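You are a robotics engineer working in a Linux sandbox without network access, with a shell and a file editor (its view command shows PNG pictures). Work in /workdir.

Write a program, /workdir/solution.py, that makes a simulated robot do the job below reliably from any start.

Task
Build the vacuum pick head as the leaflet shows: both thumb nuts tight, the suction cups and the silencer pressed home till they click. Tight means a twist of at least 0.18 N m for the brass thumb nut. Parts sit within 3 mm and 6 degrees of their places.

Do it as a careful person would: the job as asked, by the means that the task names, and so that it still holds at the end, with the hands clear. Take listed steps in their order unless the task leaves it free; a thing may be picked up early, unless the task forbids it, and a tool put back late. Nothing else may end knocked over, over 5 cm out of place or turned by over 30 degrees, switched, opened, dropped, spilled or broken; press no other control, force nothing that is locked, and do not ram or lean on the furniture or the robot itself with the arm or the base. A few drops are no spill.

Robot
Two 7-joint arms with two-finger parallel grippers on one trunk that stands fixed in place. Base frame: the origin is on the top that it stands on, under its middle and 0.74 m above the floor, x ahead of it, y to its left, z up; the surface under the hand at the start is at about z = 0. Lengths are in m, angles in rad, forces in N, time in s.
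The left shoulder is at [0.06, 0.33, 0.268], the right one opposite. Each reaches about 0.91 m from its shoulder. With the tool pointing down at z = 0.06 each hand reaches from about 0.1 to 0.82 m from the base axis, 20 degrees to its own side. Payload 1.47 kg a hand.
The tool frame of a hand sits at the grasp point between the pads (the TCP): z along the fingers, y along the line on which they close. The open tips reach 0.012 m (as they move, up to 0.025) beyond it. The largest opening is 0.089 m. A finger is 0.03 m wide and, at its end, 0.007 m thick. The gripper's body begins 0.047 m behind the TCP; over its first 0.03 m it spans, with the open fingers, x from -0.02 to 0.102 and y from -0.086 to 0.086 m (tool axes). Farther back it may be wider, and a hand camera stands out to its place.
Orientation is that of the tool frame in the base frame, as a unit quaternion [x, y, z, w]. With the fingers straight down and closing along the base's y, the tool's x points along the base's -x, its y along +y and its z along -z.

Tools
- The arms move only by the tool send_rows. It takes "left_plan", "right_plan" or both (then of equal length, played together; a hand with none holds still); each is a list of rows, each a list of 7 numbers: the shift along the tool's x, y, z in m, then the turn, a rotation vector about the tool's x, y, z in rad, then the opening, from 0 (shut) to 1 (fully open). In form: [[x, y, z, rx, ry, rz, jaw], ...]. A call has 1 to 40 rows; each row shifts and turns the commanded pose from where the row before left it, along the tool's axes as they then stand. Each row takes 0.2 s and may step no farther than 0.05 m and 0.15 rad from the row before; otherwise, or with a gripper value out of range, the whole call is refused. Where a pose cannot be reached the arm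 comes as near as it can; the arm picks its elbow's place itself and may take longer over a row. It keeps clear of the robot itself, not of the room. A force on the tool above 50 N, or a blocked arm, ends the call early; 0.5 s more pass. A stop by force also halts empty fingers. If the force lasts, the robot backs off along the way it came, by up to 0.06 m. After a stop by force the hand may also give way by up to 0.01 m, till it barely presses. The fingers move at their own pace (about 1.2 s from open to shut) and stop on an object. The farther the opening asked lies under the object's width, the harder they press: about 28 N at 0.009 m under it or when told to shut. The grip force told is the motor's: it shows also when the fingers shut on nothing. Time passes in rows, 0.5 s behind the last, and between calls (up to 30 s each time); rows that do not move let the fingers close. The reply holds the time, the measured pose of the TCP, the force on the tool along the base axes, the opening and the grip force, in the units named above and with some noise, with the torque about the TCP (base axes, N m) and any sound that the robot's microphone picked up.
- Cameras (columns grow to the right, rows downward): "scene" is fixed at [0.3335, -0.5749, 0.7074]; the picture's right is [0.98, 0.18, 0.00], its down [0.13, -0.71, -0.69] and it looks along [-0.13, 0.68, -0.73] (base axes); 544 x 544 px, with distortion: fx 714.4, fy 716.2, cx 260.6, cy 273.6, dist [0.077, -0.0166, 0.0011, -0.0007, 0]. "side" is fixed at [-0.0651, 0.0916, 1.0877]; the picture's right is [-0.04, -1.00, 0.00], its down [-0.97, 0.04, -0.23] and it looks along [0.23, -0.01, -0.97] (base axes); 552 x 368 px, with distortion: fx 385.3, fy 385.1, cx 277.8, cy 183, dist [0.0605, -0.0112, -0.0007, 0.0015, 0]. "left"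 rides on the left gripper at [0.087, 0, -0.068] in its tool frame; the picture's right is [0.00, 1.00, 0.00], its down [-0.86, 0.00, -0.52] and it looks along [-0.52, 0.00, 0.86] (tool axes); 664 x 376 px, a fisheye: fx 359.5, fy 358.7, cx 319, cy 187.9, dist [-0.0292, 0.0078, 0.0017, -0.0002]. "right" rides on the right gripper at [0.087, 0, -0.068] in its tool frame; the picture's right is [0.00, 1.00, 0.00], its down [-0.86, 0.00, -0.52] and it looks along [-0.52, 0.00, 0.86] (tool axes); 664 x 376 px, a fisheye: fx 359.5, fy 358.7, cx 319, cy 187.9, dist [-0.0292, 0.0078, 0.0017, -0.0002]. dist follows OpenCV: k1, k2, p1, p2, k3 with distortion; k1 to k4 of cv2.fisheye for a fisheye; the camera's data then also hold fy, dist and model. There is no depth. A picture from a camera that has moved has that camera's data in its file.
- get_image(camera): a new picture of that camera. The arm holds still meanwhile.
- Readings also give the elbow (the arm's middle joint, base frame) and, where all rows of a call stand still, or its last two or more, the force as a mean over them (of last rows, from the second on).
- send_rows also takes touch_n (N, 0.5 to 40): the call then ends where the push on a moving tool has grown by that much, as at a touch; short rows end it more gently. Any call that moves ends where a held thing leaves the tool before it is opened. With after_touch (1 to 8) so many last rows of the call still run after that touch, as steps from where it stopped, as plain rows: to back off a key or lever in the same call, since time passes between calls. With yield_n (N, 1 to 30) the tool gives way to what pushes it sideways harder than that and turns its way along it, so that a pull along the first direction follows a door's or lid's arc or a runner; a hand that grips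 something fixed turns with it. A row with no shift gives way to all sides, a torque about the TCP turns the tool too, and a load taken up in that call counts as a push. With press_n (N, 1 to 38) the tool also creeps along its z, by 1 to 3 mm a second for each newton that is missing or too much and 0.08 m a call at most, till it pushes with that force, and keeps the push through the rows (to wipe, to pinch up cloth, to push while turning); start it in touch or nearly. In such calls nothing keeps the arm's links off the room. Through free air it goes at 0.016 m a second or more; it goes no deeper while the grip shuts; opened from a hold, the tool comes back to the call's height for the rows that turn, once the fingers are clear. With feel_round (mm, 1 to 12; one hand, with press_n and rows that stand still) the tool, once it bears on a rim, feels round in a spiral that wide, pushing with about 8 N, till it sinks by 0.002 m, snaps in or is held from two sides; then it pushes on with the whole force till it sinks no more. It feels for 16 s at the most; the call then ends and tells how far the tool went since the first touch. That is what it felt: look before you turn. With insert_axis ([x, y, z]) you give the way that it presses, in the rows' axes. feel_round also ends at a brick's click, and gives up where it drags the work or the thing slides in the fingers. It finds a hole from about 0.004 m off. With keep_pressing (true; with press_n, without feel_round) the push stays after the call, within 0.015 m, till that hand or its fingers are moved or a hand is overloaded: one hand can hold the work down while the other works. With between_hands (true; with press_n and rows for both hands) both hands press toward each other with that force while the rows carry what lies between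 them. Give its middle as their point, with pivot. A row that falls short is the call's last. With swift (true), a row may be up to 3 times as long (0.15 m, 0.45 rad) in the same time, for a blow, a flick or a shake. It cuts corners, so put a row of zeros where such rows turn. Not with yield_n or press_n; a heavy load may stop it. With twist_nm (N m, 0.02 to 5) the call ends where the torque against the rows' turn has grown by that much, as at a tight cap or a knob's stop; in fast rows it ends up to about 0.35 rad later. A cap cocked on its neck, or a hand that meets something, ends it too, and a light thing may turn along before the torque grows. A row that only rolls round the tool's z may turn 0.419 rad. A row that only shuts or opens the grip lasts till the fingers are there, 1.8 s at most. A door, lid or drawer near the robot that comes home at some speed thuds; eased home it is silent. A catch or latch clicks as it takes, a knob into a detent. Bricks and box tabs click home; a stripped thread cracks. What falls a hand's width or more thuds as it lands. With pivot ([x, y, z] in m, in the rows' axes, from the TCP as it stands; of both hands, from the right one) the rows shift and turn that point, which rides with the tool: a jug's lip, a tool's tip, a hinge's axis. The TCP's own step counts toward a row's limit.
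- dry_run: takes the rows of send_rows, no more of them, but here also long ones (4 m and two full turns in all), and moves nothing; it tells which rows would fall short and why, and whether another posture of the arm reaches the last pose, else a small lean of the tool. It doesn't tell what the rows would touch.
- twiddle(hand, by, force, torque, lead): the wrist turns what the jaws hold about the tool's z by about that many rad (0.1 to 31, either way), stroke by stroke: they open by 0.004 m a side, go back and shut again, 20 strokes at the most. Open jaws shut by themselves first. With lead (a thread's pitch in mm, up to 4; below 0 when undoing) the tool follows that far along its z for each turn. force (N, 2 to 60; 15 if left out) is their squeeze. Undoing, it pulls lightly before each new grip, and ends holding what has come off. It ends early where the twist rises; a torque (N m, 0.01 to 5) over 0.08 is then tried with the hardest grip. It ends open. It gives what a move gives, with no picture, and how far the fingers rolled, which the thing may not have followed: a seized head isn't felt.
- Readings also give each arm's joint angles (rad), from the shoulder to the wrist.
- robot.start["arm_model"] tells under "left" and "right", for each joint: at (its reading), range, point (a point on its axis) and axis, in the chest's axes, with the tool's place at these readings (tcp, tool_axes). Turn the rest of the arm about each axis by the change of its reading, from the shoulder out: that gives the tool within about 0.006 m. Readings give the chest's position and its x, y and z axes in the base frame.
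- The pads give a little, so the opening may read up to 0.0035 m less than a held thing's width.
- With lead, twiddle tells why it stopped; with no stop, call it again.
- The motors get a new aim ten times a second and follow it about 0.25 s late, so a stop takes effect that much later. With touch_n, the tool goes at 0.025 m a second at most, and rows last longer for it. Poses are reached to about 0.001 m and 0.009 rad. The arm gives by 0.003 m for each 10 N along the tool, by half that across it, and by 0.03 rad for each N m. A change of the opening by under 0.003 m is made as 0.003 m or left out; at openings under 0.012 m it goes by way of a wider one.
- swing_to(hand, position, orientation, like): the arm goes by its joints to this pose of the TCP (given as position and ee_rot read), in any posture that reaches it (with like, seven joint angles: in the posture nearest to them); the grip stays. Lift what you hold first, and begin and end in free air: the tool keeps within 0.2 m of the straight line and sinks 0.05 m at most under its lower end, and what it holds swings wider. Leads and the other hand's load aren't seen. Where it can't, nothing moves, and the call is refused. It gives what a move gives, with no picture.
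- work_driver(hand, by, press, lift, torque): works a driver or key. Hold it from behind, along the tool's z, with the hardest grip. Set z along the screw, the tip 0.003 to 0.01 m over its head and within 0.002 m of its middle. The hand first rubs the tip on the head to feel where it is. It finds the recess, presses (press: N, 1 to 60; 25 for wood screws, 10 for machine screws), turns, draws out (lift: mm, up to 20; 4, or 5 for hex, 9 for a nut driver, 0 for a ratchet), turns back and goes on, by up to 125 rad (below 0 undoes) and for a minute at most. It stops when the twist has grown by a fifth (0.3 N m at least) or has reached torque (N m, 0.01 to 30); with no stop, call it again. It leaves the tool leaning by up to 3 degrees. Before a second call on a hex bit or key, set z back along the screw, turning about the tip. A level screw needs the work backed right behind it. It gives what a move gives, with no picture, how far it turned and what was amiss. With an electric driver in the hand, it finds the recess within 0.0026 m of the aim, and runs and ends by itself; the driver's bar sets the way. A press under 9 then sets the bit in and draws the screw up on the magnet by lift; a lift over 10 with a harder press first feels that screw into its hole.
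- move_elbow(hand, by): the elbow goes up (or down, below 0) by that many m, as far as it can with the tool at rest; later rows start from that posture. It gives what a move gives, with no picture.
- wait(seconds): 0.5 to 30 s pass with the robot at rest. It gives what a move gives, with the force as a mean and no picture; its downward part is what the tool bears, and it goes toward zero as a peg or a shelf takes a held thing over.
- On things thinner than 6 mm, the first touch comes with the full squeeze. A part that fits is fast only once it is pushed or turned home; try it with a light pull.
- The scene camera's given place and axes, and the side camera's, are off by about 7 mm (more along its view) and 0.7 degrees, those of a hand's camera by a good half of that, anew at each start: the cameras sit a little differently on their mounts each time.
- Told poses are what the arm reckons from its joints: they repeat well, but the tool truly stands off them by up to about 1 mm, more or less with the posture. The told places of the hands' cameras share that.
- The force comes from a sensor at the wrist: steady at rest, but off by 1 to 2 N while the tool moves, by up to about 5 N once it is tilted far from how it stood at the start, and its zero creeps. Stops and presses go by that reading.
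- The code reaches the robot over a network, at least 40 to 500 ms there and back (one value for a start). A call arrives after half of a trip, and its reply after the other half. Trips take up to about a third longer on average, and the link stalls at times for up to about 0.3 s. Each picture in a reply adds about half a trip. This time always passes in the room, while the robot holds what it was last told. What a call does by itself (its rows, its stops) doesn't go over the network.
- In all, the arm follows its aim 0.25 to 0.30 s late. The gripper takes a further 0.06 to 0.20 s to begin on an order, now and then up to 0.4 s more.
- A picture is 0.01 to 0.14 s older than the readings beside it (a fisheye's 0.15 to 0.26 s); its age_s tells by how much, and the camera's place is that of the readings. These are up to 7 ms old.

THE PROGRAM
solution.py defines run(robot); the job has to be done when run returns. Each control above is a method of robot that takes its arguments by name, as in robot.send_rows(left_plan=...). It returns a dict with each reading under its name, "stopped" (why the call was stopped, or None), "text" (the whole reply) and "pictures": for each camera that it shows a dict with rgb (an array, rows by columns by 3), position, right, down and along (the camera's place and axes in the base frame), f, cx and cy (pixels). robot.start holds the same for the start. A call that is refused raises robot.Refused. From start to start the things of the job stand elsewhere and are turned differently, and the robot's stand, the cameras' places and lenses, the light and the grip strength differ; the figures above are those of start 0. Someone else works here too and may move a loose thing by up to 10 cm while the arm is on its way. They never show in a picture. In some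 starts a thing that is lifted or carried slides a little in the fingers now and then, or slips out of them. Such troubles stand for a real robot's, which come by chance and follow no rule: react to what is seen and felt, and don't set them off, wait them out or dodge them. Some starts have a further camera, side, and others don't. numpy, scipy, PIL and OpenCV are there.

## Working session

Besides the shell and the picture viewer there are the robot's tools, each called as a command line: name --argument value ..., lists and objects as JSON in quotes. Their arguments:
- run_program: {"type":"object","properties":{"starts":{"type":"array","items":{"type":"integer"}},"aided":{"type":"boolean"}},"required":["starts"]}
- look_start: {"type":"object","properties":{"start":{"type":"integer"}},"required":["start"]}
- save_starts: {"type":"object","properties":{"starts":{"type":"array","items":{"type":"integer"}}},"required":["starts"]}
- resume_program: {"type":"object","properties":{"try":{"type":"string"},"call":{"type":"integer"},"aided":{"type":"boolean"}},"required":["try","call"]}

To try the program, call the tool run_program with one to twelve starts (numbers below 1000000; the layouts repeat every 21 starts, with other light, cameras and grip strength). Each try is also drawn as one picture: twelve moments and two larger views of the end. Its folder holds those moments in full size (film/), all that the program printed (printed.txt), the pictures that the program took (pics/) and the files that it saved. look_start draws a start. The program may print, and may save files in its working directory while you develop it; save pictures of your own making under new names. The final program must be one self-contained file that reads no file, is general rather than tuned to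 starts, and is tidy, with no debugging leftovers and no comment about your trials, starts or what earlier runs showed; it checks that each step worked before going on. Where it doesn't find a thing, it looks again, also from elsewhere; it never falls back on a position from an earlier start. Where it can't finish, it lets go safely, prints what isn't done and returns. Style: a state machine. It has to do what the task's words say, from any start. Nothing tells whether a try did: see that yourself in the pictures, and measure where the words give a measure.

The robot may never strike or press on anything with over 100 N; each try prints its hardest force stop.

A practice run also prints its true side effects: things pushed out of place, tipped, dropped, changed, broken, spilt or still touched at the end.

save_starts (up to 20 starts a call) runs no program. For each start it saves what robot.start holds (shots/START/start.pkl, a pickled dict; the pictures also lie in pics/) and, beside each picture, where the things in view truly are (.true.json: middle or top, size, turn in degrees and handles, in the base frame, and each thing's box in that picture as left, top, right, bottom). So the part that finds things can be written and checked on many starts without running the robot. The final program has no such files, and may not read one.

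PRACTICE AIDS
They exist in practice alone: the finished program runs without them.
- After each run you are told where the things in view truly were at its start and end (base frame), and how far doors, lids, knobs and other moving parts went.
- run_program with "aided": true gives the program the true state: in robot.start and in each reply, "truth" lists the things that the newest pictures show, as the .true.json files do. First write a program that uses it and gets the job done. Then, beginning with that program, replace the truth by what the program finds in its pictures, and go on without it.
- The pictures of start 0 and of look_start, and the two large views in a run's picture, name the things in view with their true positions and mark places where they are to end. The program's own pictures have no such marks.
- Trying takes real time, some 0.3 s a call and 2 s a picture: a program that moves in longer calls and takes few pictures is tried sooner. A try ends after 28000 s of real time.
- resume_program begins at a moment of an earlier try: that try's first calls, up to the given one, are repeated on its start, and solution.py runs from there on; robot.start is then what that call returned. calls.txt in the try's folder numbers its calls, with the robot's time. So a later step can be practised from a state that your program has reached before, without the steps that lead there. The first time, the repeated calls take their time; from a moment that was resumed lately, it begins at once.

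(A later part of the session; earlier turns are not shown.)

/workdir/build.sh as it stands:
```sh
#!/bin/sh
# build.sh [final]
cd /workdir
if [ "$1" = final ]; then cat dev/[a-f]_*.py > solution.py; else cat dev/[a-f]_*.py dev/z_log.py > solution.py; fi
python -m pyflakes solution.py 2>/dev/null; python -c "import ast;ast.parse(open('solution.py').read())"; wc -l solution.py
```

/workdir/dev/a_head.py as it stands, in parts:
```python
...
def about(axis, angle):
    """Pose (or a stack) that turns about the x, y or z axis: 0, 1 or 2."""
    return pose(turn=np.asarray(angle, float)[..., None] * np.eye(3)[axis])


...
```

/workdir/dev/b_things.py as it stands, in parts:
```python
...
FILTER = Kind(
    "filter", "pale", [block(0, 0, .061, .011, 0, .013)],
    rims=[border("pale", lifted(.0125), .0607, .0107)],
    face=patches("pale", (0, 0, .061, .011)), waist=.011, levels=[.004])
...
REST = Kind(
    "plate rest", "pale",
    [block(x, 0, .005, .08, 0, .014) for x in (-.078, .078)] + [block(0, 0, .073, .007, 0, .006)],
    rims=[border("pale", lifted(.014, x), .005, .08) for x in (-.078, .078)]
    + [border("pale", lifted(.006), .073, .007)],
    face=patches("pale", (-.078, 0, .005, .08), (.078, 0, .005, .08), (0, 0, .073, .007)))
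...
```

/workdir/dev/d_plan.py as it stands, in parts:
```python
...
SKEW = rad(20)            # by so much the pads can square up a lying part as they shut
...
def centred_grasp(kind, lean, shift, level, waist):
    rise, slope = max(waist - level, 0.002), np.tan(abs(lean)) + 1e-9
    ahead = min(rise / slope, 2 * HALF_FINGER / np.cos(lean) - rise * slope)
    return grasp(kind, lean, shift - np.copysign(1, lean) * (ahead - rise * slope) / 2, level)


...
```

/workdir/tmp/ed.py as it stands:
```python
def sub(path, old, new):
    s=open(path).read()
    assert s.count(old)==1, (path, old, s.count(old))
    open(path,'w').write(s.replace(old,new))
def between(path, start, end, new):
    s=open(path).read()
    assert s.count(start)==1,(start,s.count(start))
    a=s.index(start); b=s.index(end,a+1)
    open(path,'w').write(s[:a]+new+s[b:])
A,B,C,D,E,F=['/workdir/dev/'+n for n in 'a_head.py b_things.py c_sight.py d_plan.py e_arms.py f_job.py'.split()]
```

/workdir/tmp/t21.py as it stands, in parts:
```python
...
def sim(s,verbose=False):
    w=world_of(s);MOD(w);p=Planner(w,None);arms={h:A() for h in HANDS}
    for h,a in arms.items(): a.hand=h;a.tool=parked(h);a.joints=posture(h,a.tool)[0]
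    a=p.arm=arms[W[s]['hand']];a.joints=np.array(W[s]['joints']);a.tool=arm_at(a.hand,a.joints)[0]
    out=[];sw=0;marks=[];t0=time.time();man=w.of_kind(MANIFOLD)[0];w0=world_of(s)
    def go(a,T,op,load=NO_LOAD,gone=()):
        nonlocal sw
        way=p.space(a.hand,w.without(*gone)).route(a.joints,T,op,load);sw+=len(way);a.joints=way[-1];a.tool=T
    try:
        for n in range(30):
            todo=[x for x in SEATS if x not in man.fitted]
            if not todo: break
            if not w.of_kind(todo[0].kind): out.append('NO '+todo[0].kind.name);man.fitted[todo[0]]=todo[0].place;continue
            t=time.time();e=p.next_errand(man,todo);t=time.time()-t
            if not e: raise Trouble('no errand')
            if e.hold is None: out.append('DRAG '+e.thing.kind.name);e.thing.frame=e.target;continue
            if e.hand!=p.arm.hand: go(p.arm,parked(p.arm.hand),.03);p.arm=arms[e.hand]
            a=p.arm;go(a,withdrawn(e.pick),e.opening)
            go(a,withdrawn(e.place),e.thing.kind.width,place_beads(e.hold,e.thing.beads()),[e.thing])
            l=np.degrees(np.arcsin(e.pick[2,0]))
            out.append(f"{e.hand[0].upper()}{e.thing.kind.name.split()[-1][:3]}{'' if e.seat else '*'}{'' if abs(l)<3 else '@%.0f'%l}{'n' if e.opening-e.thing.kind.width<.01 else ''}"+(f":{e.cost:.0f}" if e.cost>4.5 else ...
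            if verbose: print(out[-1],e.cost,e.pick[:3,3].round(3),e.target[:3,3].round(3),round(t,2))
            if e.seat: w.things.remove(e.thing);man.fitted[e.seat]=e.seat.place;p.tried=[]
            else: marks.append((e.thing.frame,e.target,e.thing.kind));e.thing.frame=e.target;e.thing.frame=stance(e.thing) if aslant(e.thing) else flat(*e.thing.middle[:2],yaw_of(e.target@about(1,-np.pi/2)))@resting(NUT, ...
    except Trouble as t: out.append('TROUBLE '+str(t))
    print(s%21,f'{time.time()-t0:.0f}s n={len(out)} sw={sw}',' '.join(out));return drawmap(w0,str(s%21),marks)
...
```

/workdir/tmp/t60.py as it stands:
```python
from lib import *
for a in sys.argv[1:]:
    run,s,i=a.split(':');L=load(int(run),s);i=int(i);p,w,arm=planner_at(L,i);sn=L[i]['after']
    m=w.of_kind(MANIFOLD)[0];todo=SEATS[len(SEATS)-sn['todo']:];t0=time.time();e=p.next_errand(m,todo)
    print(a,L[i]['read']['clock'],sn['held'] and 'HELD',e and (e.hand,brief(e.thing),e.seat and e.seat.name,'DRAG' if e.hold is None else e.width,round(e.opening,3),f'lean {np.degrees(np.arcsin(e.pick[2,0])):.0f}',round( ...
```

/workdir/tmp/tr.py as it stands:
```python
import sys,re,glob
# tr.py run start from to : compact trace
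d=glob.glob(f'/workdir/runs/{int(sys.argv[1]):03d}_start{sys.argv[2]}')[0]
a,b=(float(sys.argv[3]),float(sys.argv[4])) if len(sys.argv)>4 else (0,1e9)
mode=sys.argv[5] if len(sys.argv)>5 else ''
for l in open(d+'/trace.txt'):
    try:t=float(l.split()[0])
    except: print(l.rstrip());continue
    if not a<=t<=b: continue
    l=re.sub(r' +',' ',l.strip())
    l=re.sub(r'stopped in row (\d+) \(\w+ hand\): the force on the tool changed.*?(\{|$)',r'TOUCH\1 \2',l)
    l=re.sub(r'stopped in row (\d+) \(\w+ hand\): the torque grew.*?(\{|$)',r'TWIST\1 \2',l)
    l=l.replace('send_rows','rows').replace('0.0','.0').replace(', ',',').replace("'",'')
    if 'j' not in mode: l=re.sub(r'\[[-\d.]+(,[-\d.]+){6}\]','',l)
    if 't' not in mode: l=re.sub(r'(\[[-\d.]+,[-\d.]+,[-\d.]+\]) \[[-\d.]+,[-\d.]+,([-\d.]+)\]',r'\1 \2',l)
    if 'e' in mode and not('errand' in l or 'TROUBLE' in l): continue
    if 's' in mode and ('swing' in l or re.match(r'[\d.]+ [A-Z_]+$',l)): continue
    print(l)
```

```bash
cd /workdir/tmp
python tr.py 030 169 50 200 e | cut -c1-150; python tr.py 030 163 280 420 e | cut -c1-150
```

```text
61.8 errand right manifold att 0 -> aside cost 2.7 open .064 lean 30 [0.1599 -0.2623 .0325] [0.2400 -0.1400 .0000] cpu 1.3
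61.8 TROUBLE GRASP the arm cannot go all the way down
65.7 errand right manifold att 0 -> aside cost 5.7 open .064 lean 30 [0.1600 -0.2622 .0324] [0.2400 -0.1400 .0000] cpu 1.2
65.7 TROUBLE GRASP the arm cannot go all the way down
69.6 errand right suction cup att 0 -> aside cost 2.9 open .031 lean 30 [.0983 -0.2137 .0344] [0.3200 -0.2200 .0000] cpu 8.7
82.7 errand right suction cup att 0 -> aside cost 3.3 open .031 lean -30 [0.1013 -0.2161 .0344] [0.3400 -.0600 .0000] cpu 9.8
98.0 errand right silencer att 0 -> aside cost 3.8 open .031 lean -30 [0.2197 -0.2935 .0454] [0.3200 -0.2200 .0000] cpu 10.6
112.3 errand right suction cup att 0 -> aside cost 2.5 open .031 lean -30 [0.1005 -0.2157 .0344] [0.2400 -0.1200 .0000] cpu 9.7
125.6 errand right silencer att 0 -> aside cost 3.8 open .031 lean -30 [0.2198 -0.2934 .0454] [0.3200 -0.2200 .0000] cpu 9.9
139.2 errand right suction cup att 0 -> aside cost 2.5 open .031 lean -30 [0.1007 -0.2157 .0344] [0.2400 -0.1200 .0000] cpu 9.8
152.6 errand right silencer att 0 -> aside cost 3.8 open .031 lean -30 [0.2200 -0.2933 .0454] [0.3200 -0.2200 .0000] cpu 1.0
166.3 errand left manifold att 0 -> aside cost 6.4 open .055 lean 15 [0.1602 -0.2606 .0308] [0.3600 0.1800 .0000] cpu 1.4
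166.3 TROUBLE APPROACH no grasp stands up to a closer look
170.8 errand left manifold att 0 -> aside cost 6.2 open .055 lean 15 [0.1604 -0.2598 .0309] [0.3600 0.1800 .0000] cpu 1.4
187.4 errand left manifold att 0 -> aside cost 4.1 open .055 lean 15 [0.1608 -0.2612 .0307] [0.2400 -0.1400 .0000] cpu 1.3
321.0 TROUBLE INSPECT no way is found to bring a thumb nut to its seat
327.7 TROUBLE INSPECT no way is found to bring a thumb nut to its seat
333.6 TROUBLE INSPECT no way is found to bring a thumb nut to its seat
341.6 TROUBLE INSPECT no way is found to bring a thumb nut to its seat
343.9 errand right thumb nut att 0 -> aside cost 5.4 open .044 lean -30 [.0589 -0.2419 .0312] [0.2000 -0.1000 .0000] cpu 1.0
352.0 errand right thumb nut att 0 -> aside cost 4.6 open .044 lean -30 [.0586 -0.2420 .0312] [0.2000 -0.1000 .0000] cpu 1.0
373.4 errand right thumb nut att 0 -> thumb nut 2 tight cost 1.3 open .044 lean 0 [0.2003 -0.1000 .0319] [0.3202 0.2515 .0356] cpu 0.3
377.5 errand right thumb nut att 0 -> thumb nut 2 tight cost 1.1 open .044 lean 0 [0.2002 -.0998 .0319] [0.3202 0.2515 .0356] cpu 0.3
```

```bash
cd /workdir/tmp && export OMP_NUM_THREADS=1 && cat > p.py <<'EOF'
from ed import *
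between(D,"    if quarters == 1:  # a part that has rolled","    if quarters == 1 or (quarters and","""    if quarters == 1:  # a part that has rolled to an awkward place is taken off centre, askew or by its ends
        turns = {0.0: kind.width, SKEW: kind.width + 0.005, -SKEW: kind.width + 0.005, np.pi / 2: kind.top}
        ways += [(1 + 3 * abs(turn) + 100 * abs(shift), turn, shift, width)
                 for turn, width in turns.items() for shift in (0, 0.009, -0.009) if turn or shift]
    out = [(cost + 2 * abs(lean) + 0.4 * n, width, about(2, turn) @ centred_grasp(kind, lean, shift, level, waist))
           for cost, turn, shift, width in ways for lean in LEANS for n, level in enumerate(levels)]
    if kind.round and quarters != 1:  # or short of its middle, if it stands close to something
        out += [(1.5 + 2 * abs(lean), kind.width, centred_grasp(kind, lean, -0.005 * np.sign(lean), levels[0], waist))
                for lean in LEANS[1:]]
""")
EOF
python p.py; python t60.py 30:163:24 30:163:25 30:163:26; cd ..; sed 's/p=Planner(w,None);/p=Planner(w,None);p.daring=float(os.environ.get("DARING",0));/' -i tmp/t21.py; (DARING=-0.002 python tmp/t21.py tmp/m.png 0 1 2 3 4 5 6 7 8 9 10 > tmp/r0.txt & DARING=-0.002 python tmp/t21.py tmp/m2.png 11 12 13 14 15 16 17 18 19 20 > tmp/r1.txt; wait); cat tmp/r0.txt tmp/r1.txt
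```

```text
30:163:24 225.4 HELD ('right', 'thumb nu[58, -246, 8]', None, 0.028, 0.044, 'lean -30', np.float64(5.1), array([ 0.058, -0.237,  0.031]), array([ 0.2, -0.1,  0. ])) 2.5
30:163:25 315.6 None ('right', 'thumb nu[58, -246, 8]', None, 0.028, 0.044, 'lean -30', np.float64(5.1), array([ 0.058, -0.237,  0.031]), array([ 0.2, -0.1,  0. ])) 2.9
30:163:26 323.3 None ('right', 'thumb nu[59, -246, 8]*', None, 0.028, 0.044, 'lean -30', np.float64(4.9), array([ 0.059, -0.237,  0.031]), array([ 0.2, -0.1,  0. ])) 2.9
0 1s n=1 sw=0 TROUBLE no errand
1 1s n=1 sw=0 TROUBLE no errand
2 1s n=1 sw=0 TROUBLE no errand
3 1s n=1 sw=0 TROUBLE no errand
4 1s n=1 sw=0 TROUBLE no errand
5 1s n=1 sw=0 TROUBLE no errand
6 1s n=1 sw=0 TROUBLE no errand
7 1s n=1 sw=0 TROUBLE no errand
8 1s n=1 sw=0 TROUBLE no errand
9 1s n=1 sw=0 TROUBLE no errand
10 1s n=1 sw=0 TROUBLE no errand
11 1s n=1 sw=0 TROUBLE no errand
12 1s n=1 sw=0 TROUBLE no errand
13 1s n=1 sw=0 TROUBLE no errand
14 1s n=1 sw=0 TROUBLE no errand
15 1s n=1 sw=0 TROUBLE no errand
16 1s n=1 sw=0 TROUBLE no errand
17 1s n=1 sw=0 TROUBLE no errand
18 1s n=1 sw=0 TROUBLE no errand
19 1s n=1 sw=0 TROUBLE no errand
20 1s n=1 sw=0 TROUBLE no errand
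```

```bash
cd /workdir && export OMP_NUM_THREADS=1; (python tmp/t21.py tmp/m.png 0 1 2 3 4 5 6 7 8 9 10 > tmp/r0.txt & python tmp/t21.py tmp/m2.png 11 12 13 14 15 16 17 18 19 20 > tmp/r1.txt; wait); cat tmp/r0.txt tmp/r1.txt; cat tmp/t67.py
```

```text
0 34s n=16 sw=36 Lman*@30 Lfil@-15 Lgas@-15 Lpla* Lpla Lnut Lnut*@45:6 Lnut Lcup@15 Lcup@-30 Lcup Lcup@-15 Lcup*@-30:12 Lcup*@60 Lcup Lsil
1 20s n=14 sw=36 Rman*@30 Rfil Rgas Rpla@5 Rnut*@-30 Rnut Rnut*@-15 Rnut Rcup@-30 Rcup Rcup@-15 Rcup Rcup Rsil@-15
2 13s n=12 sw=43 Rman*@15 Rfil@-15 Lgas@-15 Lpla@-11 Lnut Rnut Rcup Rcup@-15 Rcup Rcup Rcup@-15 Rsil
3 16s n=12 sw=42 Lman*@30 Rfil:5 Lgas@-15 Lpla@-15 Lnut Lnut Lcup Lcup@-15 Lcup@-15 Lcup@-15 Lcup Lsil@-30
4 21s n=14 sw=40 Rman*@15 Rfil*@-30 Rfil Lgas@-15 Lpla@-11 Lnut Lnut*@-15 Lnut Lcup Lcup Lcup Lcup@15 Lcup Lsil@15
5 20s n=14 sw=40 Rman* Rcup*@-30 Rfil@-15 Rgas Rpla Rnut Rnut*@-30 Rnut Rcup Rcup@-30 Lcup Lcup@-30 Lcup Lsil
6 13s n=12 sw=44 Rman*@-15 Rfil@30 Rgas Rpla@10 Rnut Rnut Rcup Rcup Rcup Rcup Rcup Rsil
7 16s n=13 sw=31 Rman*@30 Rfil Rgas Rpla Rnut Rnut*@-30 Rnut Rcup@-15 Rcup@-15 Rcup@-15 Rcup Rcup Rsil
8 29s n=16 sw=38 Rman*@15 Lcup*@-15:5 Lsil* DRAG filter Lfil@-15 Lgas@-15 Lpla Lnut Lnut*@45:5 Lnut Lcup Lcup Lcup Lcup Lcup Lsil
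9 23s n=14 sw=39 Rman*@15 Rcup* Rfil Lgas Lpla Lnut Lnut*@-15 Lnut Lcup Lcup Lcup Lcup@15 Lcup@-15 Lsil@-15
10 11s n=12 sw=30 Lman* Lfil@15 Rgas Rpla Rnut Rnut Rcup Rcup@-15 Rcup Rcup Rcup@15 Rsil@-15
11 10s n=12 sw=31 Lman*@30 Lfil@-15 Lgas Lpla Lnut NO thumb nut Lcup Lcup Lcup Lcup@-15 Lcup@-30 Lsil
12 16s n=12 sw=35 Lman*@30 Lfil Lgas Lpla Lnut Rnut Rcup@-15 Rcup@30 Lcup Lcup Lcup@-15 Lsil
13 13s n=13 sw=44 Lman* Rfil@-15:5 Rgas Rpla*@-4 Rpla Rnut Rnut Rcup@-30 Rcup@-30 Rcup@-30 Rcup Rcup@-15 Rsil
14 21s n=13 sw=44 Rman*@-15 Rfil Rgas Rpla@-15 Rnut Rnut*@-15 Rnut Rcup Rcup Rcup Rcup@-15 Rcup@-15 Rsil
15 26s n=15 sw=47 Rman* Rfil@-15 Lgas@-30:6 Lpla* Lpla Lnut*@-15 Rnut Rnut*@-30 Rnut Rcup Rcup Rcup@-15 Rcup@-15 Rcup Rsil@-15
16 17s n=13 sw=44 Rman*@30n:5 Rfil Rgas Rpla Rnut NO thumb nut Rcup@-30 Rcup Rcup Rcup*@60 Rcup NO suction cup Rsil@15
17 17s n=13 sw=41 Rman*@15 Rfil Lgas@-15 Lpla* Lpla Lnut Lnut Lcup@-15 Lcup Lcup Lcup Lcup@15 Lsil@15
18 17s n=13 sw=41 Rman*@15 Rfil Lgas@-15:5 Lpla Lnut Lnut*@-30 Lnut Lcup Lcup Lcup@-15 Lcup@-15 Lcup@-15 Lsil@-15
19 23s n=14 sw=36 Lman*@-15 Lfil Lgas Lpla Lnut*@-15 Lnut Lnut*@-15 Lnut Lcup@-30 Lcup Lcup Lcup Lcup Lsil@-15
20 18s n=14 sw=39 Lman*@30 Lcup* Lfil Lgas Lpla Lnut Lnut*@-15 Lnut Lcup Lcup Lcup Lcup Lcup Lsil@-15
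# planner stress: the errand's thing is shifted to a tight place before each seat; prints only the hard cases
exec(open('tmp/t21.py').read().split("def sim(")[0])
def tight(p,w,t,rng,n=10):
    best=None;others=[o for o in w.without(t)];sp=p.space('left',others);sp2=p.space('right',others)
    for _ in range(n):
        a=rng.uniform(0,7);d=rng.uniform(.03,.1)*np.array([np.cos(a),np.sin(a),0]);F=flat(*(t.frame[:2,3]+d[:2]),yaw_of(t.frame))
        B=place_beads(F,Thing(t.kind,F).beads());g=np.min(sp.room(B[:,:3],.08)-B[:,3])
        fixed=np.min(p.space('left',w.of_kind(EASEL,MANIFOLD,BOARD,REST) if t.kind is not MANIFOLD else w.of_kind(EASEL,BOARD,REST)).room(B[:,:3]+.01*UP,.08)-B[:,3])
        if g>.005 and w.inland(B).min()>.02 and(best is None or fixed<best[0]): best=(fixed,F)
    return best
def sim(s,seed):
    rng=np.random.default_rng(seed*100+s)
    w=world_of(s);p=Planner(w,None);arms={h:A() for h in HANDS}
    for h,a in arms.items(): a.hand=h;a.tool=parked(h);a.joints=posture(h,a.tool)[0]
    a=p.arm=arms[W[s]['hand']];a.joints=np.array(W[s]['joints']);a.tool=arm_at(a.hand,a.joints)[0]
    out=[];marks=[];t0=time.time();man=w.of_kind(MANIFOLD)[0];moved=set();tr=0;steps=0
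    def go(a,T,op,load=NO_LOAD,gone=()):
        way=p.space(a.hand,w.without(*gone)).route(a.joints,T,op,load);a.joints=way[-1];a.tool=T
    while True:
        todo=[x for x in SEATS if x not in man.fitted]
        if not todo: break
        steps+=1
        if tr>10 or steps>25:
            out.append(f'GIVEUP {todo[0].name}');pickle.dump(dict(edges=w.edges,things=[(t.kind.name,t.frame,len(t.fitted)) for t in w.things]),open(f'tmp/stuck_{s%21}_{seed}.pkl','wb'));cv2.imwrite(f'tmp/stuck_{s%21}_{seed}.png',drawmap(w,f'{s%21}_{seed} {todo[0].name}'));break
        if not w.of_kind(todo[0].kind): man.fitted[todo[0]]=todo[0].place;continue
        p.daring=min(.0005*tr,.004);e=p.next_errand(man,todo)
        if not e: tr+=1;out.append('?');del p.failures[:len(p.failures)//3];continue
        if e.thing.kind not in moved and rng.random()<.7:
            moved.add(e.thing.kind);b=tight(p,w,e.thing,rng)
            if b: e.thing.frame=b[1];out.append(f'<{b[0]*1e3:.0f}>');continue
        try:
            if e.hand!=p.arm.hand: go(p.arm,parked(p.arm.hand),.03);p.arm=arms[e.hand]
            a=p.arm;go(a,withdrawn(e.pick),e.opening)
            if e.hold is None: out.append('DRAG '+e.thing.kind.name);e.thing.frame=e.target;p.failures.append((e.hand,e.pick));continue
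            go(a,withdrawn(e.place),e.thing.kind.width,place_beads(e.hold,e.thing.beads()),[e.thing])
        except Trouble: tr+=1;out.append('noway');p.failures.append((e.hand,e.pick));continue
        l=np.degrees(np.arcsin(e.pick[2,0]))
        out.append(f"{e.thing.kind.name.split()[-1][:3]}{'' if e.seat else '*'}")
        if e.seat: w.things.remove(e.thing);man.fitted[e.seat]=e.seat.place;p.tried=[];p.failures=[];tr=steps=0
        else: e.thing.frame=e.target;p.tried.append(e.thing.middle)
    print(s%21,seed,f'{time.time()-t0:.0f}s',' '.join(out),flush=True)
if __name__=='__main__':
    for s in map(int,sys.argv[2:]): sim(s+21,int(sys.argv[1]))
```

```bash
cd /workdir && ./build.sh && wc -l solution.py && export OMP_NUM_THREADS=1 && time P=0.3 python tmp/smoke.py 6 2>&1 | tail -20
```

```text
2368 solution.py
2368 solution.py
RELEASE: the gasket is not home
CARRY: the cup plate is not in the fingers
CHOOSE: the suction cup does not show clearly
CARRY: the manifold does not show clearly
CARRY: the cup plate is not in the fingers
LAY_IN: the cup plate does not find its way in
CARRY: the thumb nut is not in the fingers
CARRY: the manifold does not show clearly
CARRY: the thumb nut is not in the fingers
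CARRY: the thumb nut is not in the fingers
CHOOSE: the thumb nut does not show clearly
RELEASE: the suction cup is not home
INSERT: the suction cup does not find its way in
CARRY: the suction cup is not in the fingers
CHOOSE: the suction cup does not show clearly
CHOOSE: the suction cup does not show clearly
INSERT: the suction cup does not find its way in
CARRY: the silencer is not in the fingers
The pick head is built.
6 calls 527
real	1m8.935s
user	1m6.817s
sys	0m0.877s
```

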